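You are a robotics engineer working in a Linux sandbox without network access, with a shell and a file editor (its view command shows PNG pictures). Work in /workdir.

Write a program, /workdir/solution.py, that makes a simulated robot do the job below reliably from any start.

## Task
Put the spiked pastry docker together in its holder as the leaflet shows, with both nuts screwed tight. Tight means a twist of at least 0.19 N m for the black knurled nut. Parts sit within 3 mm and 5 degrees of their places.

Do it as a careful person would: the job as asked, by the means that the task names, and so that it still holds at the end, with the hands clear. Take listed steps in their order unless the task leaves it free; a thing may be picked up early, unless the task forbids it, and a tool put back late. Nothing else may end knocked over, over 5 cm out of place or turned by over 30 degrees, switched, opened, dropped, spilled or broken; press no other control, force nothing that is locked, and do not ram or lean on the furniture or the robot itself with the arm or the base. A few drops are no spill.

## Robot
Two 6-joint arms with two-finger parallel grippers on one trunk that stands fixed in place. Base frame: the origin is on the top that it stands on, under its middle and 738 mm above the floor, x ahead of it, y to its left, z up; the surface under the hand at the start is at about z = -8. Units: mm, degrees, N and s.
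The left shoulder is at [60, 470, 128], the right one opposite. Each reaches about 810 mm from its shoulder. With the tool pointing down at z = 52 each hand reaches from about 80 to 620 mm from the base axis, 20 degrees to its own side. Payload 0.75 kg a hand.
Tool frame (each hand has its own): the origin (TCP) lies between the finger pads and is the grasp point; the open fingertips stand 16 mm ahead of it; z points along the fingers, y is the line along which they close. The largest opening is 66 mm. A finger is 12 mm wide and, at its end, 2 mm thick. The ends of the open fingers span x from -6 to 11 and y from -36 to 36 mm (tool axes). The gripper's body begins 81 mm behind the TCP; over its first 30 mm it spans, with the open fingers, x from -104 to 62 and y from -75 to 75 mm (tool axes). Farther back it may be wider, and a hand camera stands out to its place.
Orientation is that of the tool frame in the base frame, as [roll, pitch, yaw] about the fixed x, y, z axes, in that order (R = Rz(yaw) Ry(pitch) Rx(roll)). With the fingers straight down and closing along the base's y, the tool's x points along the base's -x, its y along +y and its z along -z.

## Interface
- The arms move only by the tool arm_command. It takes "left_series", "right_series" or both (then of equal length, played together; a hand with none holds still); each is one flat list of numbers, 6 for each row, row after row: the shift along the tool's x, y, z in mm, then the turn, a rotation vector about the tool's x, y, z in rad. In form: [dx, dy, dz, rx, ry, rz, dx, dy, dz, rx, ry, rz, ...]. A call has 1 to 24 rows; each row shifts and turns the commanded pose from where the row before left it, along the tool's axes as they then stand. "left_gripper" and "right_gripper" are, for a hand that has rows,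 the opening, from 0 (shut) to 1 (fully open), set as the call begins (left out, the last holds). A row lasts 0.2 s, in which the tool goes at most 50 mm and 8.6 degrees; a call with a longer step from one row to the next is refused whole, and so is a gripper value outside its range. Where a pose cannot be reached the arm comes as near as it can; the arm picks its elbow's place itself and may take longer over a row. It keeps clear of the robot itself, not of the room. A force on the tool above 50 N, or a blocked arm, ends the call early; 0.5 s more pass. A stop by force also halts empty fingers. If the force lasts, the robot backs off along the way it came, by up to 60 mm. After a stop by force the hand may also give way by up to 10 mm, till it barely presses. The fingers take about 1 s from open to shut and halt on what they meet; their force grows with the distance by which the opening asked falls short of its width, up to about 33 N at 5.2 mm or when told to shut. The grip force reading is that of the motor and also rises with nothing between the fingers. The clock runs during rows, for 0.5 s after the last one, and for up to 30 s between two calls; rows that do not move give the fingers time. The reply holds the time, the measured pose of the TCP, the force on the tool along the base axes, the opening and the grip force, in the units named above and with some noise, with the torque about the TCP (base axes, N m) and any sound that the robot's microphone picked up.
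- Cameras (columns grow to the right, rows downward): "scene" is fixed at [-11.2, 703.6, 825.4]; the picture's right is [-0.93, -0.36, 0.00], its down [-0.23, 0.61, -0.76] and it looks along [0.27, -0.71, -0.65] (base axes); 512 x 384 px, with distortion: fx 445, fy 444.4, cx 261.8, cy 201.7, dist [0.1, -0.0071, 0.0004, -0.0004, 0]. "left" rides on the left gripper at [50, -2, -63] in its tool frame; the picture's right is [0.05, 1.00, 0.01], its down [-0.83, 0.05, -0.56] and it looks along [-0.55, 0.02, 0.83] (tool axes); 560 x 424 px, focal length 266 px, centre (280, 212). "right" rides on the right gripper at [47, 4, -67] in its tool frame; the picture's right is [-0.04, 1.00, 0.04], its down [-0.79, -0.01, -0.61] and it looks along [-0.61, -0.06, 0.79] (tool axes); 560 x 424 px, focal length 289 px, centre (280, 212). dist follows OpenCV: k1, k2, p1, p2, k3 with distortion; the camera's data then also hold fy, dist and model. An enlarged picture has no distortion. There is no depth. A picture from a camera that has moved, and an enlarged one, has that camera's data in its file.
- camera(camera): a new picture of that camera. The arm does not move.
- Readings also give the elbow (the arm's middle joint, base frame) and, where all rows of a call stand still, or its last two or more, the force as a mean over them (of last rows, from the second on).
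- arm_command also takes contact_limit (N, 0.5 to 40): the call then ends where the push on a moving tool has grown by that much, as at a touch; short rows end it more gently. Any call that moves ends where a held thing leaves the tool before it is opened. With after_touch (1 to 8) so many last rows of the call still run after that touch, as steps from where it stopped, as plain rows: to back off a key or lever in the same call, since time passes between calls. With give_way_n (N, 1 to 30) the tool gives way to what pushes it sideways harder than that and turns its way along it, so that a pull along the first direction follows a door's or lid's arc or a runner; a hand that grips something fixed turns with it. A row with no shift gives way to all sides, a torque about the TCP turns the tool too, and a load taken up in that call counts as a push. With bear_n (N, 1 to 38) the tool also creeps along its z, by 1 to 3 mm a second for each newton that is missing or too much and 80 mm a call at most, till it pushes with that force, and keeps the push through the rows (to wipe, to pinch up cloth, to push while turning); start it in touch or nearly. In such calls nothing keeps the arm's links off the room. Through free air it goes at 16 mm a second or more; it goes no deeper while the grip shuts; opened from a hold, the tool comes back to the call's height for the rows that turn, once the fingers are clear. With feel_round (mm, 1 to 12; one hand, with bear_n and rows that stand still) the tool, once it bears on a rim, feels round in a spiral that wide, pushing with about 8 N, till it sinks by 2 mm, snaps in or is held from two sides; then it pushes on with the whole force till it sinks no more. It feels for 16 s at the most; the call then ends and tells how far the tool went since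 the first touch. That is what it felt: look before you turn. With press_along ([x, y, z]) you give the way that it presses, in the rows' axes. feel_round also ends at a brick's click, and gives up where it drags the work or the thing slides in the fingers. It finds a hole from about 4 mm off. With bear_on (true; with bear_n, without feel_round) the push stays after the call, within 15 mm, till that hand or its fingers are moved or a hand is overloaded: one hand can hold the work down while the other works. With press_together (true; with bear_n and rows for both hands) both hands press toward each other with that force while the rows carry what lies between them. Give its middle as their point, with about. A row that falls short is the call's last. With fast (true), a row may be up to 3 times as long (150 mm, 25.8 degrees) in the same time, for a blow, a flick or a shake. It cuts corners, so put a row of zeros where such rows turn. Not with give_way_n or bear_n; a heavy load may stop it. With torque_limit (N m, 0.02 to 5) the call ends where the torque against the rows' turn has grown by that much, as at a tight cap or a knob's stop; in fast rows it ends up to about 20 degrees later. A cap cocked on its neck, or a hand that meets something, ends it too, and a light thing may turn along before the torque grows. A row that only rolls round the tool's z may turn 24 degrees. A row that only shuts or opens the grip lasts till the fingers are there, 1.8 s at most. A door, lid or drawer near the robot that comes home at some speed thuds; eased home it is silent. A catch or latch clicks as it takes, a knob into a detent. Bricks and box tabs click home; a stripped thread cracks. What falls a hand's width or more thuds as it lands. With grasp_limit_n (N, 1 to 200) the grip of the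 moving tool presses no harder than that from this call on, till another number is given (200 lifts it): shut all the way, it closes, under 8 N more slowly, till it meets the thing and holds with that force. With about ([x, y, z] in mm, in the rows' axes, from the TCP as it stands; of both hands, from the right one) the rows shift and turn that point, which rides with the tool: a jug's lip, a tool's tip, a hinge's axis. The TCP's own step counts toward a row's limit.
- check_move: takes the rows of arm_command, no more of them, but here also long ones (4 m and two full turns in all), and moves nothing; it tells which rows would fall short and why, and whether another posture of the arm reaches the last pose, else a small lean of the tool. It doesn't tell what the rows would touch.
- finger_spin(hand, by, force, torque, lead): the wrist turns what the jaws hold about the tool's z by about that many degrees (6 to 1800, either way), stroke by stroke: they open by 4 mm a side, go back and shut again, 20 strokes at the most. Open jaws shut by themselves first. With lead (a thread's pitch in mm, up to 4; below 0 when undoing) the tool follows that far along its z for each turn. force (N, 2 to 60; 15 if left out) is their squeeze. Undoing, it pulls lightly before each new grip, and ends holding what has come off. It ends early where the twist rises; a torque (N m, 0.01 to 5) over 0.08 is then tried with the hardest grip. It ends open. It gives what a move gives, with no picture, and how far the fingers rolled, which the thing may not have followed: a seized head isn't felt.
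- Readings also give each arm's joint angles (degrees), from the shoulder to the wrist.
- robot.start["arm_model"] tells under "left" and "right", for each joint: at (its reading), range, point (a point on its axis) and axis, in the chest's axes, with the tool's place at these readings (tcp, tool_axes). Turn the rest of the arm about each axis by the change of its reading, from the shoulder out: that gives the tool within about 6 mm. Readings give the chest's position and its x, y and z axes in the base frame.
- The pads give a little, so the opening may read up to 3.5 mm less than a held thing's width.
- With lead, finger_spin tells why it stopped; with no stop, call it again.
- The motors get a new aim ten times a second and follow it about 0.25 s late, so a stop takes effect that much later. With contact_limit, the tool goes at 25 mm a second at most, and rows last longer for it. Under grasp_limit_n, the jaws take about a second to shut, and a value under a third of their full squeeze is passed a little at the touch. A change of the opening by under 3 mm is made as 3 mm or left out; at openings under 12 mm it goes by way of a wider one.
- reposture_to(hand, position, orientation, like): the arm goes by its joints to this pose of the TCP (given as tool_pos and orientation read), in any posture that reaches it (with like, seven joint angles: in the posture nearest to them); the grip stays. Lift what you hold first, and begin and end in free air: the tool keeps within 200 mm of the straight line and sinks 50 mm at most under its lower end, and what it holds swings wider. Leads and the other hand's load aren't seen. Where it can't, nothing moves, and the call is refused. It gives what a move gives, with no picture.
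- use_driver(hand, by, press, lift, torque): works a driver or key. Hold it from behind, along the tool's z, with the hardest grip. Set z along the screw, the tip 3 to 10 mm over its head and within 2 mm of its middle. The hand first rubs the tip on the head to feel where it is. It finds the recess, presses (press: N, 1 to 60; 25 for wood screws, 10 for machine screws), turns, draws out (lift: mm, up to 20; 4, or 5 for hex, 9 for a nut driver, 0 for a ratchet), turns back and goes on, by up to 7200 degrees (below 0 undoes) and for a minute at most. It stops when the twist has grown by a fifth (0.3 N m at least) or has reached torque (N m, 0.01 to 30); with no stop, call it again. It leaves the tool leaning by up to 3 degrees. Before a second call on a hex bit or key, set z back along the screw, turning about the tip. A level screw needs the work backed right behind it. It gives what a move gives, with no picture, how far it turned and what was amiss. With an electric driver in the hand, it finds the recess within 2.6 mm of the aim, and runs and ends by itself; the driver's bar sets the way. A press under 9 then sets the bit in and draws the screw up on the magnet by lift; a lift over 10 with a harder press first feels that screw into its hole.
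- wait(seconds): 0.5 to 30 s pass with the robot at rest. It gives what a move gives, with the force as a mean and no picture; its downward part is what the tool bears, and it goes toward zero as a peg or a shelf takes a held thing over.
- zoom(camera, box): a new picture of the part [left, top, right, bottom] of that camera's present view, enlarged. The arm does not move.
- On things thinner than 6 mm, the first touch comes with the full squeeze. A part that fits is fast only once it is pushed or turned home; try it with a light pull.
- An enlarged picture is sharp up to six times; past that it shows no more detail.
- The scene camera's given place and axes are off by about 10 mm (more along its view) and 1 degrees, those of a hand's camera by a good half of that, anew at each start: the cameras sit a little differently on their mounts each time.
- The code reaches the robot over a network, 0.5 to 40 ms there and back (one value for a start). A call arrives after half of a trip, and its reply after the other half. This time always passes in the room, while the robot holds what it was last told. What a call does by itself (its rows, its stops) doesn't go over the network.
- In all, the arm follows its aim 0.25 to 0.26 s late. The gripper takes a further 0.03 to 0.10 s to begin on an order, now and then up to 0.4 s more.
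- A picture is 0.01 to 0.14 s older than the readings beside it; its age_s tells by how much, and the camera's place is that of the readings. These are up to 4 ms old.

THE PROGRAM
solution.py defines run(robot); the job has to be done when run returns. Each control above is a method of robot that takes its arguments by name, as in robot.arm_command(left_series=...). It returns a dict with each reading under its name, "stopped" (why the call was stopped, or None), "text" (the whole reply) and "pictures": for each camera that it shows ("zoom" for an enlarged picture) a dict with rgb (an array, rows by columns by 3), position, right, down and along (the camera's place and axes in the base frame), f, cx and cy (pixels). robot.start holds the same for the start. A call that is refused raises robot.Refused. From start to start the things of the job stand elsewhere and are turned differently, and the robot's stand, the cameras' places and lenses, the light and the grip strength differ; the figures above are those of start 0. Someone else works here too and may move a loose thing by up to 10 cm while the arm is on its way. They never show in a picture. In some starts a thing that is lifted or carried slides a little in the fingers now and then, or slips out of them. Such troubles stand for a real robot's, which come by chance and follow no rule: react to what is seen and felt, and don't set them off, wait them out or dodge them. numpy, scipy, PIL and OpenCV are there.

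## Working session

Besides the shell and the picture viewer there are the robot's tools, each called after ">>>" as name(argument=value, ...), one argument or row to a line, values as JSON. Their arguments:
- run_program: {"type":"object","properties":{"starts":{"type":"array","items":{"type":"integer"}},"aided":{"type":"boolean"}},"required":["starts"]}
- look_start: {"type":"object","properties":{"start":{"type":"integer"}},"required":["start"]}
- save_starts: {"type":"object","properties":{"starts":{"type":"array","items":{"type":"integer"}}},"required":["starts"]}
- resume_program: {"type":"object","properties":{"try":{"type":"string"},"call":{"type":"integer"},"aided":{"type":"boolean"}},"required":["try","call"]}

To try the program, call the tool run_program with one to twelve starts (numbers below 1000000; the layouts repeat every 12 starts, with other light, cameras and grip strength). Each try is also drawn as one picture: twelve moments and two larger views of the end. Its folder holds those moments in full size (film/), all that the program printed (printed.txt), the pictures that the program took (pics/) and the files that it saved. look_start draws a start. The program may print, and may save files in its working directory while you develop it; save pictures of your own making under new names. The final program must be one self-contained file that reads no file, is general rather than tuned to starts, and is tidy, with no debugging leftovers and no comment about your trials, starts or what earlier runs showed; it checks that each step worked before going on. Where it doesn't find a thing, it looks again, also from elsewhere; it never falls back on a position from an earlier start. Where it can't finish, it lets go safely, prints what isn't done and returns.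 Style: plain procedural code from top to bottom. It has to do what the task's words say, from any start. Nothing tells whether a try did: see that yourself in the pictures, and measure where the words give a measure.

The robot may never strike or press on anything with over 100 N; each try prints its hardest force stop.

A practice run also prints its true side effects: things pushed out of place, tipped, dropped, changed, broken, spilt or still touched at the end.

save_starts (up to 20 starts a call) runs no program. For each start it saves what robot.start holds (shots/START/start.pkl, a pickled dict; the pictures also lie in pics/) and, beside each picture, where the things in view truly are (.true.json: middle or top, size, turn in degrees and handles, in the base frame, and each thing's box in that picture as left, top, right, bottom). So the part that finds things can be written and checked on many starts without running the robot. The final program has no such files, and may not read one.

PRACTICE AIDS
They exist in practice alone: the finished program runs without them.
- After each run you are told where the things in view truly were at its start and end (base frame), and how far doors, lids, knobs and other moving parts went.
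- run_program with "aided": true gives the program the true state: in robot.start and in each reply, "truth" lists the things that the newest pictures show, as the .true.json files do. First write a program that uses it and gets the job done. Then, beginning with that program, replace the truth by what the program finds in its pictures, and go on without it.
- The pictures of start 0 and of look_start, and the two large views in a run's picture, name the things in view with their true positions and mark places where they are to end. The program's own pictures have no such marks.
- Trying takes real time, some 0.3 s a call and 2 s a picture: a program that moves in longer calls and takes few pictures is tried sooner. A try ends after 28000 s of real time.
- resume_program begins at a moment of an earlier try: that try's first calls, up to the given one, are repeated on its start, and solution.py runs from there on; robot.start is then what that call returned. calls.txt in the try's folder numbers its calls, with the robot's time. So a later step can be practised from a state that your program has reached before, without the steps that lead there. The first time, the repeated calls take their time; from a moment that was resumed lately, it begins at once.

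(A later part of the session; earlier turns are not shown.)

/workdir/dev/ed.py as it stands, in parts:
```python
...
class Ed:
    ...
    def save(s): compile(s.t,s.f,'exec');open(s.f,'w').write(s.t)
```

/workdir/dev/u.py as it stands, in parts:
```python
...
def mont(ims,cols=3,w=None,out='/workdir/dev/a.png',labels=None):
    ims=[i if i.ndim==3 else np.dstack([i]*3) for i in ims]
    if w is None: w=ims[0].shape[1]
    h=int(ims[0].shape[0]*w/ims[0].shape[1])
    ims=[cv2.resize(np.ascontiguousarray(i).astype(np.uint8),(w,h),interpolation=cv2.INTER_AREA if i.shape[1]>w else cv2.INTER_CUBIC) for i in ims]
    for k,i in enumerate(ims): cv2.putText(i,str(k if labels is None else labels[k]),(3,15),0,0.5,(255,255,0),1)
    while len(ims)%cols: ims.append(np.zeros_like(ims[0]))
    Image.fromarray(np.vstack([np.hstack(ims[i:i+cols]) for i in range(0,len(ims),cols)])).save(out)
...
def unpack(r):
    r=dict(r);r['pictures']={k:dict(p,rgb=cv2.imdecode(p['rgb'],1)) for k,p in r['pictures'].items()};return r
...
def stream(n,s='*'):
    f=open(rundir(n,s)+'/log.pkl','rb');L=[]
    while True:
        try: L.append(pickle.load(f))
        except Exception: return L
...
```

```bash
cd /workdir/dev && sed -n 780,1200p main.py
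```

```text
    q = best_posture(arm, poses, 66, obstacles(job))[2]
    return q is not None and travel(job, arm, q, 66)


def face_frame(job, arm, bearings, x=30):
    return face(job, arm, on_frame(job, x, STUD_TIP)[:3, 3], yaw_of(job.frame) + np.array(bearings), (-25, 0, 50))


def sight_from_close_by(job):
    """Sharpens the calibration at the height at which the hands will take the parts."""
    for arm, (number, part) in product(job.arms, enumerate(job.loose)):
        if face(job, arm, part.pose[:3, 3], 137 * number + np.array([-30, 0, 30]), (0, 0, 60)):
            view = look_closely(arm, part.pose[:3, 3], PARTS[part.kind].radius + 18)
            pose = recognise(view, part.kind, part.pose)
            if pose is not None:
                keep_sighting(job, view, part.kind, pose, PARTS[part.kind].lies)
    calibrate(job, [4, 3, 2, 1.5])


def measure_frame(job):
    """Fits the frame in close pictures from all round, which also sharpen the calibration there."""
    views = []
    for arm in job.arms[::-1]:
        toward = job.frame[:2, 3] - arm.shoulder[:2]
        ahead = np.degrees(np.arctan2(toward[1], toward[0])) - yaw_of(job.frame)
        for bearing in (-140, -70, 0, 70, 140):
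            if face_frame(job, arm, [ahead + bearing]):
                views.append(look_closely(arm, on_frame(job, 30, 110)[:3, 3], 60))
    if len(views) < 2:
        raise RuntimeError("the frame is out of reach")
    frame = level_pose(job.frame[:3, 3], yaw_of(job.frame), job.scale)
    frame = fit(views, "frame", frame, (6, 6, 0, 0, 0, 5, 0))[0]
    frame, support = fit(views, "frame", frame, (1.5, 1.5, 1, 0.5, 0.5, 1.5, 0))
    if support < 0.45:
        raise RuntimeError("the frame doesn't look as it should")
    for view, (name, x) in product(views, STUDS.items()):
        pose, support = fit([view], name, frame @ rigid((x, 0, STUD_TIP)), (1.5, 1.5, 0, 0, 0, 0, 0))
        if support > 0.6:
            keep_sighting(job, view, name, pose, STUD_TIP)
    calibrate(job, [2, 1.5])
    job.frame = fit([place_view(view) for view in views], "frame", frame, (1.5, 1.5, 1, 0.5, 0.5, 1, 0))[0]


# ---------------------------------------------------------------- fetching parts

def located(job, view, kind, pose):
    """A sighted part's pose at the distance that its size tells, set on the table if it is about there."""
    pose = slid(view, pose, job.scale / scale_of(pose))
    tops = job.scale * np.array([PARTS[kind].lies, PARTS[kind].height])
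    top = tops[np.abs(tops - pose[2, 3]).argmin()]
    if abs(pose[2, 3] - top) < 0.04 * view.pose[2, 3]:
        pose = at_height(view, pose, top)
    return level_pose(pose[:3, 3], yaw_of(pose), job.scale)


def scan(job, arm, kind):
    """Notes the loose parts of a kind in the camera's view. True where one of them is new."""
    known = len(job.loose)
    for _, view, pose in sightings(arm, look(arm), [kind]):
        pose = located(job, view, kind, pose)
        if 0 < pose[2, 3] < 60 and apart(pose, job.frame) > 15:
            add_loose(job, kind, pose)
    return len(job.loose) > known


def search(job, kind, near):
    """Looks for one more loose part of a kind, first around a pose and then over the whole table."""
    for arm, yaw in product(job.arms, (0, 120, 240)):
        if face(job, arm, near[:3, 3] * [1, 1, 0], (yaw - 40, yaw, yaw + 40), (-80, 0, 210)) and scan(job, arm, kind):
            return True
    return any(travel(job, arm, q, 66) and scan(job, arm, kind) for arm, q in product(job.arms, SURVEY))


def opening(job, kind):
    return min(66, PARTS[kind].grip * job.scale + 16)


def nearest(arm, poses):
    return min(poses, key=lambda pose: np.linalg.norm(miss(pose, tool_pose(arm))[3:]))


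def grasps(job, part):
    """The tool poses that can take a part. A wheel is taken by two of its upper spikes."""
    foot = part.pose[:3, 3] - [0, 0, PARTS[part.kind].height * job.scale]
    step = {"wheel": 45, "side arm": 180}.get(part.kind, 15)
    return [hand_pose(foot + [0, 0, 1.5 + abs(lean) / 10], yaw_of(part.pose) + yaw, lean, PAD)
            for yaw in range(0, 360, step) for lean in (0, 12, -12, 24, -24)]


def best_grasp(job, arm, part):
    return best_posture(arm, grasps(job, part), opening(job, part.kind), obstacles(job, but=part))


def pick(job, arm, part):
    """Takes a loose part after a close look at it. False where it has gone or isn't caught."""
    size, q = PARTS[part.kind], best_grasp(job, arm, part)[2]
    part.misses += 1
    if q is None or not travel(job, arm, plumb(arm, q, 50)[-1], opening(job, part.kind)):
        return False
    view = look_closely(arm, part.pose[:3, 3], size.radius + 18)
    pose = recognise(view, part.kind, part.pose)
    if pose is None:
        job.loose = [other for other in job.loose if other is not part]
        search(job, part.kind, part.pose)
        return False
    part.pose = located(job, view, part.kind, pose)
    goal = nearest(arm, grasps(job, part))
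    if lower(arm, raised(goal, 24), 10) and settle(arm, raised(goal, 22), 1):
        lower(arm, goal, 5)
    if np.linalg.norm(miss(goal, tool_pose(arm))[:3]) < 3.5:
        grip(arm, 0)
        if abs(arm.gap - size.grip * job.scale) < 4:
            job.loose = [other for other in job.loose if other is not part]
            arm.load = Record(kind=part.kind, hold=np.linalg.inv(tool_pose(arm)) @ part.pose)
            arm.load.hold[1, 3] = 0
        else:
            grip(arm, opening(job, part.kind))
    lift(arm, 50)
    return arm.load is not None


def check_load(arm):
    """Measures how the held part sits in the fingers. False where it isn't seen there."""
    kind, pose = arm.load.kind, tool_pose(arm) @ arm.load.hold
    view = look_closely(arm, pose[:3, 3], PARTS[kind].radius + 12)
    swing = 4 * (kind == "side arm")
    pose = fit([view], kind, pose, (4, 4, 3, 0, 0, swing, 0))[0]
    pose, support = fit([view], kind, pose, (1.5, 1.5, 1.5, 8, 8, swing / 2, 0))
    if support < 0.45:
        return False
    arm.load.hold = np.linalg.inv(tool_pose(arm)) @ pose
    return True


def placings(arm, seat, step):
    """The tool poses that bring the held part to a seat, turned about its axis in steps of so many degrees."""
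    return [seat @ rigid(degrees=(0, 0, yaw)) @ np.linalg.inv(arm.load.hold) for yaw in range(0, 360, step)]


def let_go(job, arm, rise):
    grip(arm, opening(job, arm.load.kind))
    arm.load = None
    lift(arm, rise)


def put_down(job, arm, taker):
    """Lays the held part on a bare spot of the table that the taking arm reaches too."""
    kind, points = arm.load.kind, obstacles(job)
    top = PARTS[kind].height * job.scale
    spots = block((130, -600, top), (450, 600, top))
    room = KDTree(np.r_[job.clutter, points[:, :2]]).query(spots[:, :2])[0] - PARTS[kind].radius
    stretch = np.max([np.abs(np.linalg.norm((spots - each.shoulder)[:, :2], axis=1) - 350) for each in (arm, taker)], 0)
    costs = stretch + 10 * np.maximum(0, stretch - 180) - 8 * np.minimum(45, room)
    for spot in spots[costs.argsort()[:30]]:
        _, goal, q = best_posture(arm, placings(arm, level_pose(spot, 0, job.scale), 15), opening(job, kind), points)
        if q is not None and arm.gap > 4 and travel(job, arm, plumb(arm, q, 50)[-1]):
            lower(arm, goal, 5)
            add_loose(job, kind, goal @ arm.load.hold)
            let_go(job, arm, 50)
            return


# ---------------------------------------------------------------- putting it together

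def points_beside(job, seat):
    """The obstacles, but for the axle's stack and the stud of this seat."""
    points = obstacles(job)
    return points[KDTree([job.frame[:2, 3], seat[:2, 3]]).query(points[:, :2])[0] > 29]


def reach_cost(job, arm, kind, seat):
    """How awkward it is for an arm to bring such a part over its stud."""
    place = np.r_[seat[:2, 3], (STUD_TIP + 10) * job.scale]
    poses = [hand_pose(place, yaw_of(seat) + yaw, 0, PAD) for yaw in range(0, 360, 180 if kind == "side arm" else 45)]
    return best_posture(arm, poses, opening(job, kind), job.fixed)[0]


def thread(job, arm, seat):
    """Lowers the held part over its stud and lets it go. False where it didn't go on."""
    kind = arm.load.kind
    step = 180 if kind == "side arm" else 15
    entry = raised(seat, (STUD_TIP + PARTS[kind].height) * job.scale - seat[2, 3])
    depth = 7 if kind == "nut" else min(80, entry[2, 3] - seat[2, 3])  # deeper, the stud would meet the palm
    for shift in SHIFTS:
        q = best_posture(arm, placings(arm, raised(entry, -depth), step), opening(job, kind), points_beside(job, seat))[2]
        if q is None or not travel(job, arm, plumb(arm, q, depth + 25)[-1]) or arm.gap < 4 or not check_load(arm):
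            return False
        goal = rigid(shift) @ nearest(arm, placings(arm, entry, step))
        if lower(arm, raised(goal, 4), 8) and settle(arm, raised(goal, 4), 0.35) and lower(arm, raised(goal, -6), 2):
            for wiggle in SHIFTS[1:6]:
                lower(arm, rigid(wiggle) @ raised(goal, -depth), 5)
                if tool_pose(arm)[2, 3] < goal[2, 3] - depth + 3:
                    break
                lift(arm, 10)
        sunk = goal[2, 3] - tool_pose(arm)[2, 3]
        if arm.gap > 4:
            check_load(arm)
        held = tool_pose(arm) @ arm.load.hold
        if arm.gap < 4 or held[2, 3] < entry[2, 3] - 3 and apart(held, seat) < 5 and tilt_of(held) < 9:
            let_go(job, arm, max(0, sunk) + 30)
            return True
        lift(arm, max(0, sunk) + 25)
    return False


def inspect(job, arm, kind, x, top):
    """Looks at the frame from both sides and notes where it stands. Returns the part's pose, or None."""
    views = []
    for side in (1, -1):
        if face_frame(job, arm, side * np.array([90, 60, 120]), x):
            views.append(look_closely(arm, on_frame(job, 30, (top + STUD_TIP) / 2)[:3, 3], 60))
    if not views:
        raise RuntimeError("the frame is out of reach")
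    frame, support = fit(views, "frame" if top < SHOULDER else "studs", job.frame, (2, 2, 0, 0, 0, 2, 0))
    if support > 0.4:
        job.frame = frame
    height, best = PARTS[kind].height, (0.4, None)
    for level in sorted({top, max(top, SHOULDER + height), STUD_TIP + height - 6}):
        pose = fit(views, kind, on_frame(job, x, level), (2, 2, 5, 0, 0, 0, 0))[0]
        pose, support = fit(views, kind, pose, (1, 1, 1, 4, 4, 0, 0))
        best = max(best, (support, pose), key=lambda entry: entry[0])
    return best[1]


def mount(job, kind, x, top):
    """Brings one part of a kind onto the frame, with its top at that height."""
    for _ in range(12):
        seat = on_frame(job, x, top)
        reach = {arm.name: min(90, reach_cost(job, arm, kind, seat)) for arm in job.arms}
        choices = [(best_grasp(job, arm, part)[0] + reach[arm.name] + 20 * part.misses, arm, part)
                   for arm in job.arms for part in job.loose if part.kind == kind]
        if not choices:
            if search(job, kind, seat):
                continue
            break
        _, arm, part = min(choices, key=lambda choice: choice[0])
        if not pick(job, arm, part):
            continue
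        if reach[arm.name] < 90 and arm.gap > 4 and thread(job, arm, seat):
            pose = inspect(job, arm, kind, x, top)
            if pose is None:
                search(job, kind, seat)
            elif pose[2, 3] - seat[2, 3] > (10 if kind == "nut" else 3):
                add_loose(job, kind, pose)
            else:
                job.mounted.append(Record(kind=kind, pose=seat))
                return
            continue
        put_down(job, arm, min(job.arms, key=lambda each: reach[each.name]))
        if arm.load is not None:
            if arm.gap > 4:
                break
            arm.load = None
            search(job, kind, tool_pose(arm))
    raise RuntimeError(f"a {kind} couldn't be put on")


def roll_range(job, arm, q):
    """The widest range of the wrist in which the hand stays clear, in the order in which it tightens."""
    angles = arm.side * np.radians(np.arange(-165, 166, 5))
    poses = tool_pose(arm, np.c_[np.tile(q[:5], (len(angles), 1)), angles])
    blocked = np.flatnonzero([True] + [clearance(pose, 45, job.fixed) < 15 for pose in poses] + [True])
    widest = np.diff(blocked).argmax()
    return angles[blocked[widest]], angles[blocked[widest + 1] - 2]


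def stroke(arm, end, friction):
    """Turns the held nut till the wrist is at that angle. True where the nut came tight before."""
    twists = [0] * 10
    while arm.side * (end - arm.aim[5]) > 0.05:
        roll(arm, min(np.degrees(abs(end - arm.aim[5])), 4 if twists[-1] > 0.1 else 20))
        twists.append(arm.twist - friction)
        if min(twists[-2:]) > TIGHT or min(twists[-10:]) > TIGHT_ENOUGH:
            return True
    return False


def screw(job, x):
    """Runs the nut on a stud down with strokes of the wrist and tightens it."""
    seat = on_frame(job, x, NUT_TOP)
    arm = min(job.arms, key=lambda each: reach_cost(job, each, "nut", seat))
    place = on_frame(job, x, SIDE_ARM_TOP)[:3, 3] + [0, 0, PAD[2] + 6.5]
    poses = [hand_pose(place, yaw, 0, (0, 0, 0)) for yaw in range(0, 360, 30)]
    q = best_posture(arm, poses, opening(job, "nut"), job.fixed)[2]
    if q is None:
        raise RuntimeError("a nut is out of reach")
    q[5], end = roll_range(job, arm, q)
    travel(job, arm, plumb(arm, q, 40)[-1], opening(job, "nut"))
    friction = np.median([arm.twist for _ in range(7) if roll(arm, 8)])
    tight, turned = False, 0
    while not tight and turned < 14 * 2 * np.pi:
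        roll(arm, arm.side * np.degrees(q[5] - arm.aim[5]))
        goal = hand_pose(place, yaw_of(tool_pose(arm)) + 180, 0, (0, 0, 0))
        lower(arm, goal, 6)
        settle(arm, goal, 0.6, 1.3)
        grip(arm, 0)
        if abs(arm.gap - PARTS["nut"].grip * job.scale) > 4:
            break
        tight, turned = stroke(arm, end, friction), turned + abs(end - q[5])
        grip(arm, opening(job, "nut"))
    grip(arm, opening(job, "nut"))
    lift(arm, 50)
    pose = inspect(job, arm, "nut", x, NUT_TOP)
    if not tight or pose is None or pose[2, 3] - seat[2, 3] > 2:
        raise RuntimeError("a nut couldn't be screwed tight")


def run(robot):
    job = Record(arms=[make_arm(robot, name) for name in ("right", "left")], sightings=[], scale=1.0,
                 frame=None, loose=[], mounted=[], clutter=None)
    job.fixed = robot_points(job)
    try:
        survey(job)
        measure_frame(job)
        for kind, height in zip(STACK, np.cumsum([PARTS[kind].height for kind in STACK])):
            mount(job, kind, STUDS["axle"], BAR_TOP + height)
        mount(job, "side arm", STUDS["post"] / 2, SIDE_ARM_TOP)
        for x in STUDS.values():
            mount(job, "nut", x, NUT_TOP)
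            screw(job, x)
        print("The docker is put together and both nuts are tight.")
    except (RuntimeError, robot.Refused) as trouble:
        print(f"Not finished: {trouble}. On the frame: {', '.join(part.kind for part in job.mounted) or 'nothing'}.")
    for arm in job.arms:
        if arm.load is not None:
            put_down(job, arm, arm)
        travel(job, arm, PARK)
```

```bash
cd /workdir/dev && cat src/hook.py && cat sum.py && cat notes.py && cat calls.py && cat fits.py && cat ed.py && ls /workdir /workdir/dev && df -h /workdir | tail -1
```

```text
# ---- development hook ----
import pickle as _pk, traceback as _tb, time as _tm
_F=open('log.pkl','wb');_N=[0,0,0.]
def _put(d): _pk.dump(d,_F);_F.flush()
def _fmt(x):
    if isinstance(x,np.ndarray) and x.shape==(4,4): return '<%.1f %.1f %.1f y%.0f t%.1f s%.3f>'%(*x[:3,3],yaw_of(x),tilt_of(x),scale_of(x))
    if isinstance(x,Record): return getattr(x,'name','') or ((x.kind+_fmt(x.pose)) if hasattr(x,'kind') else '')
    if isinstance(x,(float,np.ndarray,np.floating)): return str(np.round(x,2)) if np.size(x)<30 else '..'
    if isinstance(x,(tuple,list)): return '('+' '.join(_fmt(y) for y in x)+')' if len(x)<9 else '..'
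    return str(x)
def note(*a): _put(dict(k='note',c=_N[0],d=_N[1],time=_N[2],t=' '.join(_fmt(x) for x in a)))
def _pack(r):
    r=dict(r);r['pictures']={k:dict(p,rgb=cv2.imencode('.png',p['rgb'])[1]) for k,p in r.get('pictures',{}).items()};return r
class _Proxy:
    def __init__(s,r): s._r=r;s.start=r.start;s.Refused=r.Refused;_put(dict(k='start',r=_pack(r.start)))
    def __getattr__(s,n):
        def f(**kw):
            if _N[0]>1700: raise KeyboardInterrupt
            r=getattr(s._r,n)(**kw);_N[0]+=1;_N[2]=r.get('time',_N[2]);_put(dict(k='call',c=_N[0],n=n,kw=kw,r=_pack(r)))
            if r.get('stopped'): note('STOPPED',r['stopped'])
            return r
        return f
def _wrap(name,after=None):
    g=globals()[name]
    def f(*a,**k):
        if after is None: note('>',name,*a)
        _N[1]+=1
        try: r=g(*a,**k)
        finally: _N[1]-=1
        if after is None: note('<',name,r)
        else: after(r,*a,**k)
        return r
    globals()[name]=f
def _state(job): return dict(errors=[a.errors for a in job.arms],scale=job.scale,frame=job.frame,loose=[vars(p) for p in job.loose],mounted=[vars(p) for p in job.mounted],fixed=job.fixed,clutter=job.clutter,aim=[a.aim for a in job.arms])
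for _n in 'survey measure_frame search pick put_down thread inspect mount screw stroke'.split(): _wrap(_n)
def _sv(r,job,*a):
    _put(dict(k='job',c=_N[0],job=_state(job)))
    if not a: note('scale',job.scale,'frame',job.frame,len(job.sightings),*job.loose)
for _n in 'survey measure_frame mount screw'.split(): _wrap(_n,_sv)
_wrap('make_view',lambda v,*a: setattr(v,'c',_N[0]))
_wrap('fit',lambda r,views,kind,pose,spread: _put(dict(k='fit',c=_N[0],views=[dict(c=v.c,pose=v.pose,focal=v.focal,centre=v.centre,q=v.q,gap=v.gap,arm=v.arm.name,tool=tool_pose(v.arm,v.q)) for v in views],kind=kind,guess=pose,spread=spread,pose=r[0],support=r[1],by=[f.name for f in _tb.extract_stack() if f.name not in('f','run')])))
_wrap('check_load',lambda r,arm: note('load',r,arm.load.hold,'at',tool_pose(arm)@arm.load.hold,'gap',arm.gap))
_wrap('settle',lambda r,arm,g,*w: note('settle',r,miss(g,tool_pose(arm))[:3],'push',arm.push))
_wrap('lower',lambda r,arm,g,w: note('lower',r,miss(g,tool_pose(arm))[:3],'push',arm.push))
_wrap('travel',lambda r,job,arm,*a: (r and job.frame is None) or note('travel',arm.name,r,tool_pose(arm),np.degrees(arm.q).round()))
_run=run
def run(robot):
    np.set_printoptions(precision=2,suppress=True,linewidth=200)
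    try: _run(_Proxy(robot))
    except KeyboardInterrupt: print('call limit')
    finally: note('cpu',_tm.process_time())
from u import *
import sys,re
for d in sorted(glob.glob('/workdir/runs/%03d_start*'%int(sys.argv[1]))):
    s=d.split('start')[-1]
    if len(sys.argv)>2 and s not in sys.argv[2].split(','): continue
    L=stream(int(sys.argv[1]),s);print('=====',s,end='');prev=None;tw=[]
    for l in L:
        if l['k']=='call' and l['n']=='arm_command':
            h='left' if 'left_series' in l['kw'] else 'right';r=l['r']
            tw.append(round(float(-Rot.from_euler('xyz',r[h+'_orientation'],degrees=True).as_matrix()[:,2]@r[h+'_torque']),2))
            for k in r:
                if 'reach' in k or k=='heard': print(f" [{l['c']} {r[k][:90]}]",end='')
            if np.linalg.norm(r[h+'_force'])>22: print(f" [{l['c']} F{np.linalg.norm(r[h+'_force']):.0f}]",end='')
        if l['k']!='note': continue
        t=re.sub(' +',' ',l['t']).strip();c=l['c']
        if t.startswith('scale') : print(' |',t[:t.index('>')+5],len(re.findall('<',t))-1,end='')
        elif t.startswith(('> mount','> screw')): print('\n',c,t[2:],end=':')
        elif t.startswith('> pick'): print(' pick',t.split()[2][0],re.search(r'<(\S+ \S+ \S+)',t)[1],end='')
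        elif t.startswith('> '):
            if t.split()[1] not in ('inspect','stroke','survey','measure_frame'): print(' '+t.split()[1],end='')
        elif t.startswith('< stroke'): print(' s%.2f'%np.median(tw[-10:]) if 'False' in t else f' TIGHT {tw[-8:]} fr {fr}',end='')
        elif t.startswith('< inspect'): print(' insp',re.sub(r' s\d.*| y\S+','',t[10:]),end='')
        elif t.startswith('< ') and 'False' in t: print(f' FAIL@{c}',end='')
        elif t.startswith('load'): print(' L' if 'True' in t else f' L?@{c}',end='')
        elif t.startswith(('lower False','settle False')): print(f' {t.split()[0]}!{c}',re.search(r'\[.*\]',t)[0],end='')
        elif t.startswith('travel') and 'False' in t: print(f' travel!{c}',end='')
        elif t.startswith(('STOP','cpu','*')): print(' ',c,t[:70],end='')
        if t.startswith('> stroke'): fr=t.split()[-1]
    print()
from u import *
import sys,re
L=stream(int(sys.argv[1]),sys.argv[2]);a=int(sys.argv[3]) if len(sys.argv)>3 else 0;b=int(sys.argv[4]) if len(sys.argv)>4 else 1e9
for l in L:
    if l['k']=='note' and a<=l['c']<=b: print(l['c'],int(l['time']),' '*l['d']+re.sub(' +',' ',l['t']))
from u import *
import sys
exec(open('main.py').read())
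L=stream(int(sys.argv[1]),sys.argv[2]);cmd={h:read_pose(L[0]['r'],h) for h in ('left','right')}
for l in L:
    if l['k']=='call' and l['n']=='arm_command':
        h='left' if 'left_series' in l['kw'] else 'right';R=np.reshape(l['kw'][h+'_series'],(-1,6));r=l['r'];c=l['c'];n=len(R);old=cmd[h]
        for x in R: cmd[h]=cmd[h]@rigid(x[:3],np.degrees(x[3:]))
        P=read_pose(r,h);m=miss(cmd[h],P)
        if eval(sys.argv[3]): print(c,h[0],n,'step',miss(cmd[h],old)[:3].round(1),'at',P[:3,3],'cmd-at',m[:3].round(1),np.degrees(m[3:]).round(1),'F',r[h+'_force'],'tw %.2f'%(-P[:3,2]@r[h+'_torque']),'g',r[h+'_finger_gap'],r['stopped'] or '',*([r[h+'_joint angles']] if len(sys.argv)>4 else []))
# fits.py run start expr cols width
from u import *
import sys
exec(open('main.py').read())
ims=[];lab=[]
for st in sys.argv[2].split(','):
  L=stream(int(sys.argv[1]),st)
  for l in L:
    if l['k']=='fit' and eval(sys.argv[3],dict(globals(),**l)):
        for v in l['views']:
            ims.append(overlay(globals(),fitview(globals(),L,v),l['kind'],l['pose']));lab.append('%d %s %.2f z%.1f t%.0f'%(v['c'],l['kind'],l['support'],l['pose'][2,3],tilt_of(l['pose'])))
print(len(ims));sl=eval(sys.argv[6]) if len(sys.argv)>6 else slice(0,40)
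mont(ims[sl],int(sys.argv[4]),int(sys.argv[5]),labels=lab[sl])
import re
class Ed:
    def __init__(s,f='main.py'): s.f=f;s.t=open(f).read()
    def rep(s,a,b):
        assert s.t.count(a)==1,(s.t.count(a),a);s.t=s.t.replace(a,b)
    def fn(s,name,new):
        m=re.search(r'^def %s\(.*?(?=^\n\n|\Z)'%name,s.t,re.S|re.M);assert m,name
        s.t=s.t[:m.start()]+new.lstrip('\n')+s.t[m.end()+(0 if new else 2):]
    def save(s): compile(s.t,s.f,'exec');open(s.f,'w').write(s.t)
/workdir:
dev
pics
runs
shots
solution.py
start0

/workdir/dev:
a.png
base0.py
base1.py
base2.py
cal.pkl
calls.py
ed.py
fits.py
m0.png
m1.png
main.py
mont.py
notes.py
show.py
src
sum.py
t1.py
t10.py
t11.py
t2.py
t3.py
t4.py
t5.py
t6.py
t7.py
t8.py
t9.py
u.py
v021.py
v1.py
v2.py
v3.py
v4.py
v5.py
v6.py
v7.py
w1.py
w2.py
w3.py
w4.py
w5.py
w6.py
/dev/vda        252G  4.5G   77G   6% /
```

```bash
cd /workdir/dev && cat u.py; ls /workdir/runs 2>/dev/null | tail -30
```

```text
import pickle, numpy as np, cv2, glob, json, os
from PIL import Image
from scipy.spatial.transform import Rotation as Rot
np.set_printoptions(precision=2,suppress=True,linewidth=170)
def rundir(n=None,s='*'):
    if n is None: return sorted(glob.glob('/workdir/runs/*'))[-1]
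    return glob.glob('/workdir/runs/%03d_start%s'%(n,s))[0]
def load(n=None,s='*'): return pickle.load(open(rundir(n,s)+'/log.pkl','rb'))
def mont(ims,cols=3,w=None,out='/workdir/dev/a.png',labels=None):
    ims=[i if i.ndim==3 else np.dstack([i]*3) for i in ims]
    if w is None: w=ims[0].shape[1]
    h=int(ims[0].shape[0]*w/ims[0].shape[1])
    ims=[cv2.resize(np.ascontiguousarray(i).astype(np.uint8),(w,h),interpolation=cv2.INTER_AREA if i.shape[1]>w else cv2.INTER_CUBIC) for i in ims]
    for k,i in enumerate(ims): cv2.putText(i,str(k if labels is None else labels[k]),(3,15),0,0.5,(255,255,0),1)
    while len(ims)%cols: ims.append(np.zeros_like(ims[0]))
    Image.fromarray(np.vstack([np.hstack(ims[i:i+cols]) for i in range(0,len(ims),cols)])).save(out)
if os.path.exists('/workdir/dev/a.png'): os.remove('/workdir/dev/a.png')
def unpack(r):
    r=dict(r);r['pictures']={k:dict(p,rgb=cv2.imdecode(p['rgb'],1)) for k,p in r['pictures'].items()};return r
def overlay(G,view,kind,pose,k=1):
    im=cv2.resize((255*(view.rgb/255.)**.7).astype(np.uint8),None,fx=k,fy=k,interpolation=cv2.INTER_CUBIC)
    c=G['outline'](kind,G['apply'](np.linalg.inv(pose),view.pose[:3,3]))
    for u in G['project'](view,G['apply'](pose,c[:,:3])): cv2.circle(im,tuple(int(x) for x in np.clip(((u+.5)*k-.5)*8,-1e5,1e5)),8,(0,255,0),-1,cv2.LINE_AA,3)
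    return im
def stream(n,s='*'):
    f=open(rundir(n,s)+'/log.pkl','rb');L=[]
    while True:
        try: L.append(pickle.load(f))
        except Exception: return L
def fitview(G,L,v):
    l=[l for l in L if l['k']=='call' and l['c']==v['c']][0];p=list(unpack(l['r'])['pictures'].values())[0]
    V=G['Record'](rgb=p['rgb'],truth=l['r'].get('truth'),**v)
    V.free=np.pad(np.ones(np.subtract(V.rgb.shape[:2], 8), np.uint8), 4)
    for side in (-1, 1):
        px=G['project'](V,G['apply'](V.tool,(G['FINGER_CORNERS']+[0,V.gap/2,0])*[1,side,1]));cv2.fillConvexPoly(V.free,cv2.convexHull(px.astype(np.int32)),0)
    return V
class Replay:
    Refused=KeyError
    def __init__(s,L): s.start=unpack(L[0]['r']);s.it=iter([l for l in L if l['k']=='call'])
    def __getattr__(s,n):
        if n.startswith('__'): raise AttributeError
        def f(**kw):
            l=next(s.it);assert l['n']==n,(l['c'],l['n'],n);return unpack(l['r'])
        return f
005_start6
006_start10
007_start10
008_start6
009_start6
010_start6
011_start6
012_start6
013_start6
014_start6
015_start6
016_start6
017_start4
018_start24
018_start25
018_start26
018_start27
018_start29
018_start30
018_start31
018_start32
018_start33
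018_start34
018_start35
018_start4
019_start6
020_start6
021_start4
021_start6
021_start7
```

View /workdir/start0/pics/000_scene.png

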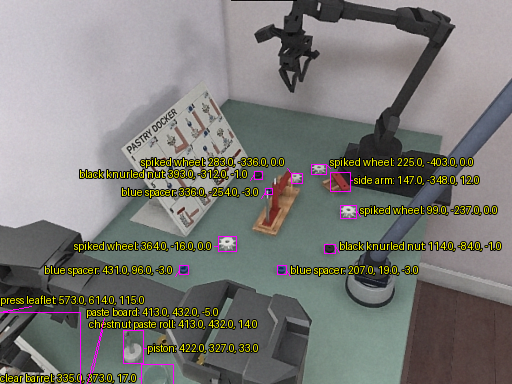

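```bash
cd /workdir && ls shots runs/021_start4 runs/018_start24 && cat shots/0/pics/*scene*.true.json | head -c 3000
```

```text
runs/018_start24:
calls.txt
film
film.png
log.pkl
pics
printed.txt
solution.py

runs/021_start4:
calls.txt
film
film.png
log.pkl
pics
printed.txt
solution.py

shots:
0
1
10
11
12
13
14
15
16
17
18
19
2
3
4
5
6
7
8
9
{"time_s": 0.0, "things": [{"name": "spiked wheel", "centre": [225.0, -403.0, 0.0], "size": [47.0, 47.0, 15.0], "yaw": 76.0, "tilt": 0, "foot_top_z": [-8.0, 7.0], "box": [311, 164, 326, 174]}, {"name": "blue spacer", "centre": [336.0, -254.0, -3.0], "size": [21.0, 21.0, 9.0], "yaw": -163.0, "tilt": 0, "foot_top_z": [-8.0, 2.0], "box": [265, 188, 272, 194]}, {"name": "spiked wheel", "centre": [99.0, -237.0, 0.0], "size": [47.0, 47.0, 15.0], "yaw": 112.0, "tilt": 0, "foot_top_z": [-8.0, 7.0], "box": [340, 205, 356, 218]}, {"name": "blue spacer", "centre": [207.0, 19.0, -3.0], "size": [21.0, 21.0, 9.0], "yaw": 54.0, "tilt": 0, "foot_top_z": [-8.0, 2.0], "box": [277, 265, 286, 274]}, {"name": "spiked wheel", "centre": [364.0, -16.0, 0.0], "size": [47.0, 47.0, 15.0], "yaw": 102.0, "tilt": 0, "foot_top_z": [-8.0, 7.0], "box": [218, 236, 236, 251]}, {"name": "blue spacer", "centre": [431.0, 96.0, -3.0], "size": [21.0, 21.0, 9.0], "yaw": 160.0, "tilt": 0, "foot_top_z": [-8.0, 2.0], "box": [179, 265, 188, 274]}, {"name": "spiked wheel", "centre": [283.0, -336.0, 0.0], "size": [47.0, 47.0, 15.0], "yaw": -93.0, "tilt": 0, "foot_top_z": [-8.0, 7.0], "box": [291, 173, 302, 183]}, {"name": "side arm", "centre": [147.0, -348.0, 12.0], "size": [81.0, 24.0, 7.0], "yaw": 127.0, "tilt": 0, "foot_top_z": [8.0, 15.0], "box": [330, 172, 350, 191]}, {"name": "black knurled nut", "centre": [393.0, -312.0, -1.0], "size": [24.0, 24.0, 13.0], "yaw": -46.0,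 "tilt": 0, "foot_top_z": [-8.0, 6.0], "box": [254, 171, 262, 179]}, {"name": "black knurled nut", "centre": [114.0, -84.0, -1.0], "size": [24.0, 24.0, 13.0], "yaw": -104.0, "tilt": 0, "foot_top_z": [-8.0, 6.0], "box": [324, 244, 335, 253]}, {"name": "chestnut paste roll", "centre": [413.0, 432.0, 14.0], "size": [36.0, 36.0, 34.0], "yaw": -34.0, "tilt": 0, "foot_top_z": [-3.0, 31.0], "box": [89, 386, 115, 406]}, {"name": "clear barrel", "centre": [335.0, 373.0, 17.0], "size": [49.0, 49.0, 50.0], "yaw": -63.0, "tilt": 0, "foot_top_z": [-8.0, 42.0], "box": [141, 364, 173, 403]}, {"name": "paste board", "centre": [413.0, 432.0, -5.0], "size": [53.0, 53.0, 4.0], "yaw": -34.0, "tilt": 0, "foot_top_z": [-8.0, -3.0], "box": [86, 387, 123, 406]}, {"name": "red seal ring", "centre": [315.0, 455.0, -5.0], "corners": [[342.0, 451.0, -7.0], [326.0, 481.0, -2.0], [289.0, 464.0, -7.0], [308.0, 429.0, -2.0]], "top_z": -2.0}, {"name": "piston", "centre": [422.0, 327.0, 33.0], "size": [37.0, 37.0, 81.0], "yaw": -104.0, "tilt": 0, "foot_top_z": [-8.0, 73.0], "box": [123, 330, 143, 363]}, {"name": "press leaflet", "centre": [573.0, 614.0, 115.0], "size": [388.0, 178.0, 245.0], "yaw": -92.0, "tilt": 0, "foot_top_z": [-8.0, 238.0], "box": [-17, 312, 80, 410]}]}
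```

```bash
cd /workdir/dev && cat > lf.py <<'E'
from u import *
import sys
exec(open('main.py').read())
ref=None;ims=[];lab=[]
sift=cv2.SIFT_create(3000,contrastThreshold=0.02)
def pics(run,s):
    L=stream(run,s)
    return [(l['c'],list(unpack(l['r'])['pictures'].values())[0]['rgb']) for l in L if l['k']=='call' and l['n']=='camera']
P=pics(18,'24')
mont([p for c,p in P],6,280,labels=[c for c,p in P])
E
python lf.py
```

```text
Traceback (most recent call last):
  File "/workdir/dev/lf.py", line 9, in <module>
    P=pics(18,'24')
  File "/workdir/dev/lf.py", line 8, in pics
    return [(l['c'],list(unpack(l['r'])['pictures'].values())[0]['rgb']) for l in L if l['k']=='call' and l['n']=='camera']
                                                                                       ~^^^^^
TypeError: list indices must be integers or slices, not str
```

View /workdir/dev/a.png

```text
The path /workdir/dev/a.png does not exist. Please provide a valid path.
```

```bash
cd /workdir/dev && ls ../runs/018_start24/pics | head -20; ls ../runs/018_start24/pics | wc -l; cat > lf.py <<'E'
from u import *
import sys
fs=[f for f in sorted(glob.glob('../runs/018_start24/pics/*.png')) if 'zoom' not in f]
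mont([np.array(Image.open(f).convert('RGB')) for f in fs],6,280,labels=[os.path.basename(f) for f in fs])
E
python lf.py
```

```text
000_left.json
000_left.png
000_right.json
000_right.png
000_scene.json
000_scene.png
005_right.json
005_right.png
006_zoom.json
006_zoom.png
007_zoom.json
007_zoom.png
008_zoom.json
008_zoom.png
009_zoom.json
009_zoom.png
010_zoom.json
010_zoom.png
011_zoom.json
011_zoom.png
316
```

View /workdir/dev/a.png

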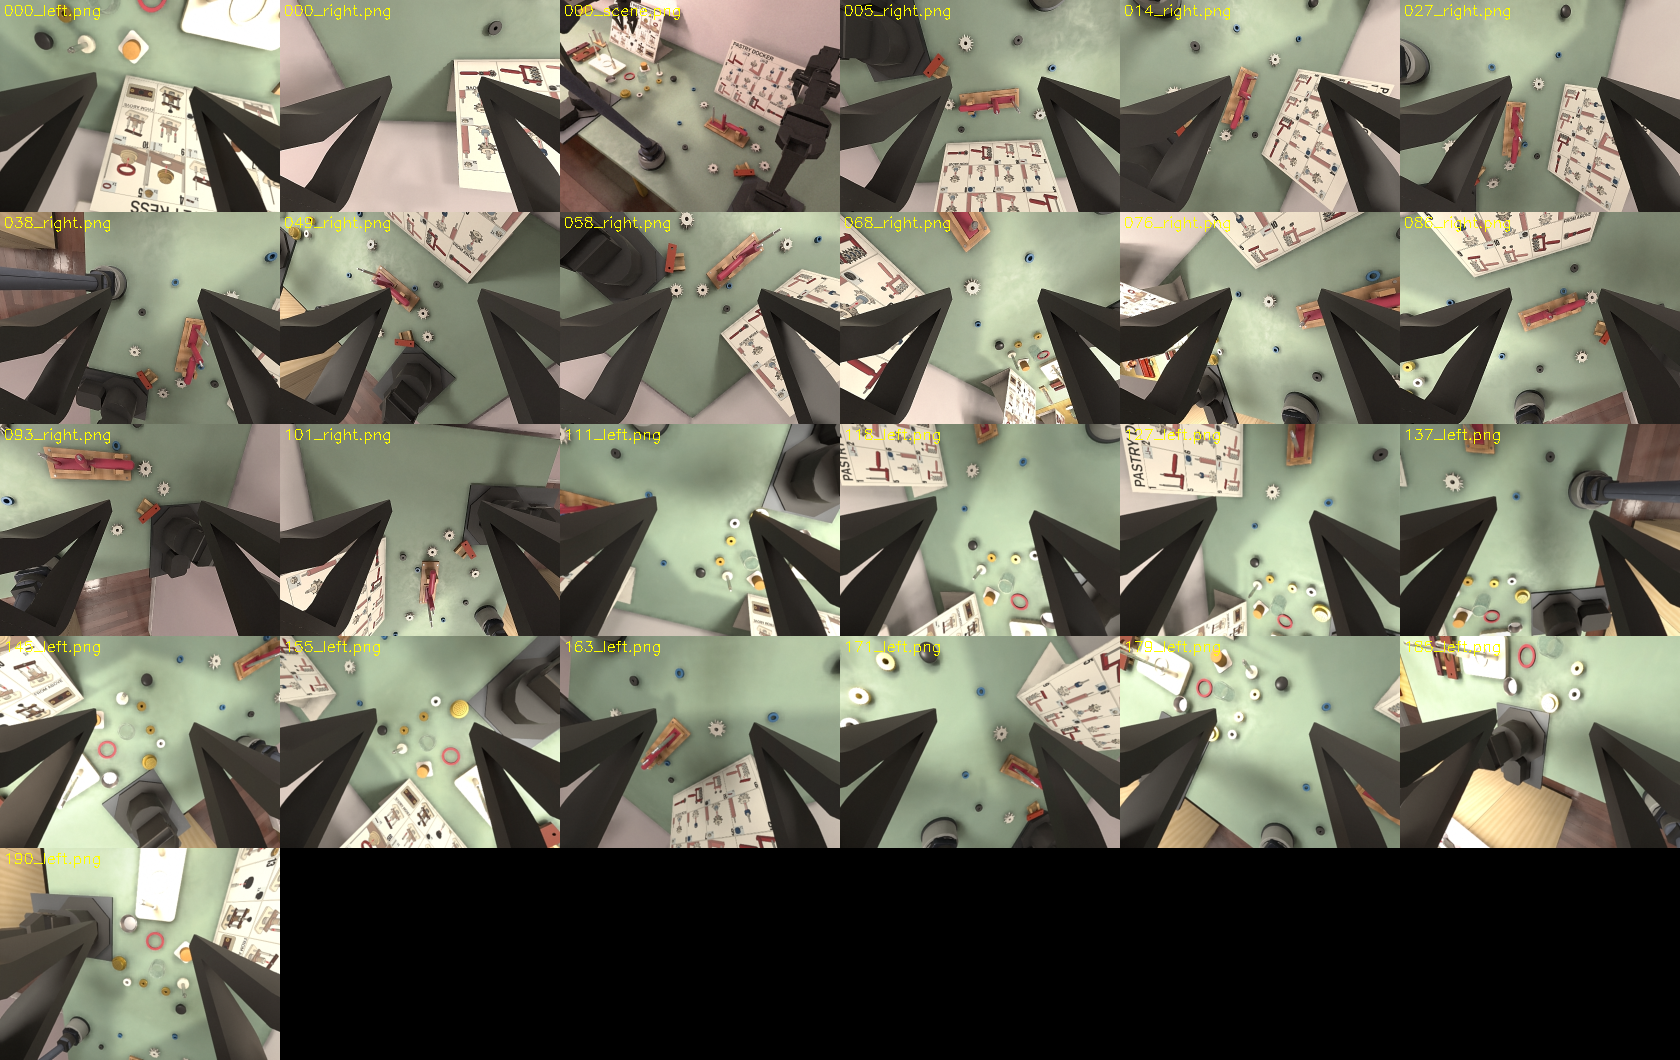

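```bash
cd /workdir/dev && cat > lf.py <<'E'
from u import *
import sys
sift=cv2.SIFT_create(4000,contrastThreshold=0.015)
def feat(im):
    g=cv2.cvtColor(im,cv2.COLOR_RGB2GRAY);return sift.detectAndCompute(g,None)
im=np.array(Image.open('../runs/018_start24/pics/014_right.png').convert('RGB'))
Image.fromarray(cv2.resize(im,None,fx=2,fy=2)).save('m0.png')
im=np.array(Image.open('../runs/018_start24/pics/005_right.png').convert('RGB'))
Image.fromarray(cv2.resize(im,None,fx=2,fy=2)).save('a.png')
E
python lf.py; ls ../pics | head -30
```

```text
(no output)
```

View /workdir/dev/a.png

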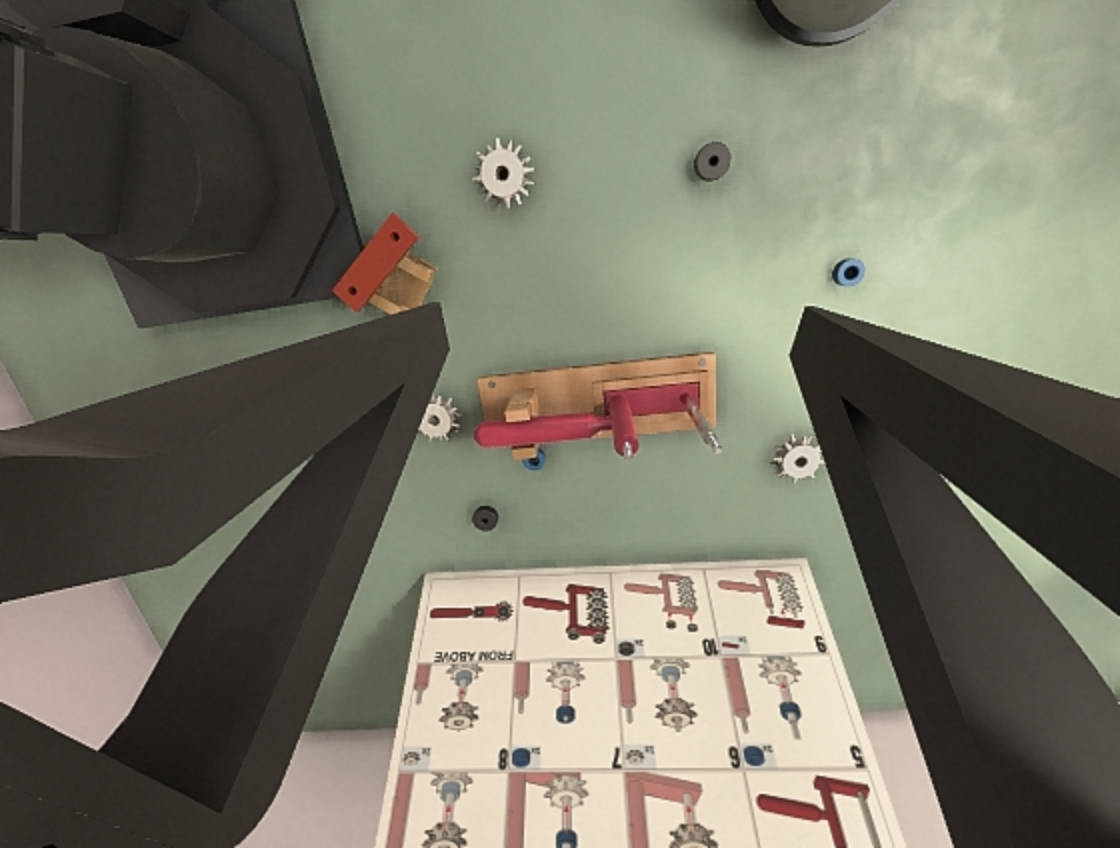

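```bash
cd /workdir/dev && cat > lf.py <<'E'
from u import *
import sys
sift=cv2.SIFT_create(4000,contrastThreshold=0.015)
def feat(im):
    g=cv2.cvtColor(im,cv2.COLOR_RGB2GRAY);return sift.detectAndCompute(g,None)
im=np.array(Image.open('../runs/018_start24/pics/005_right.png').convert('RGB'))
H=cv2.getPerspectiveTransform(np.float32([[803,566],[428,580],[868,768],[398,772]])/2,np.float32([[5,330],[475,330],[5,130],[475,130]]))
ref=cv2.warpPerspective(im,H,(480,335),flags=cv2.INTER_CUBIC);rk,rd=feat(ref)
out=[];lab=[]
for d in sorted(glob.glob('../runs/018_start*')):
    best=(0,ref*0)
    for f in sorted(glob.glob(d+'/pics/*.png')):
        if 'zoom' in f: continue
        im=np.array(Image.open(f).convert('RGB'));k,de=feat(im)
        if len(k)<10: continue
        m=[a for a,b in cv2.BFMatcher().knnMatch(de,rd,2) if a.distance<.8*b.distance]
        if len(m)<10: continue
        H,inl=cv2.findHomography(np.float32([k[a.queryIdx].pt for a in m]),np.float32([rk[a.trainIdx].pt for a in m]),cv2.RANSAC,3)
        if H is None: continue
        w=cv2.warpPerspective(im,H,(480,335),flags=cv2.INTER_CUBIC)
        s=min(inl.sum(),60)*(w.mean(2)>90).mean()**3
        if s>best[0]: best=(s,w)
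    out.append(best[1]);lab.append(d[-7:])
mont(out,4,440,labels=lab)
E
python lf.py
```

```text
(no output)
```

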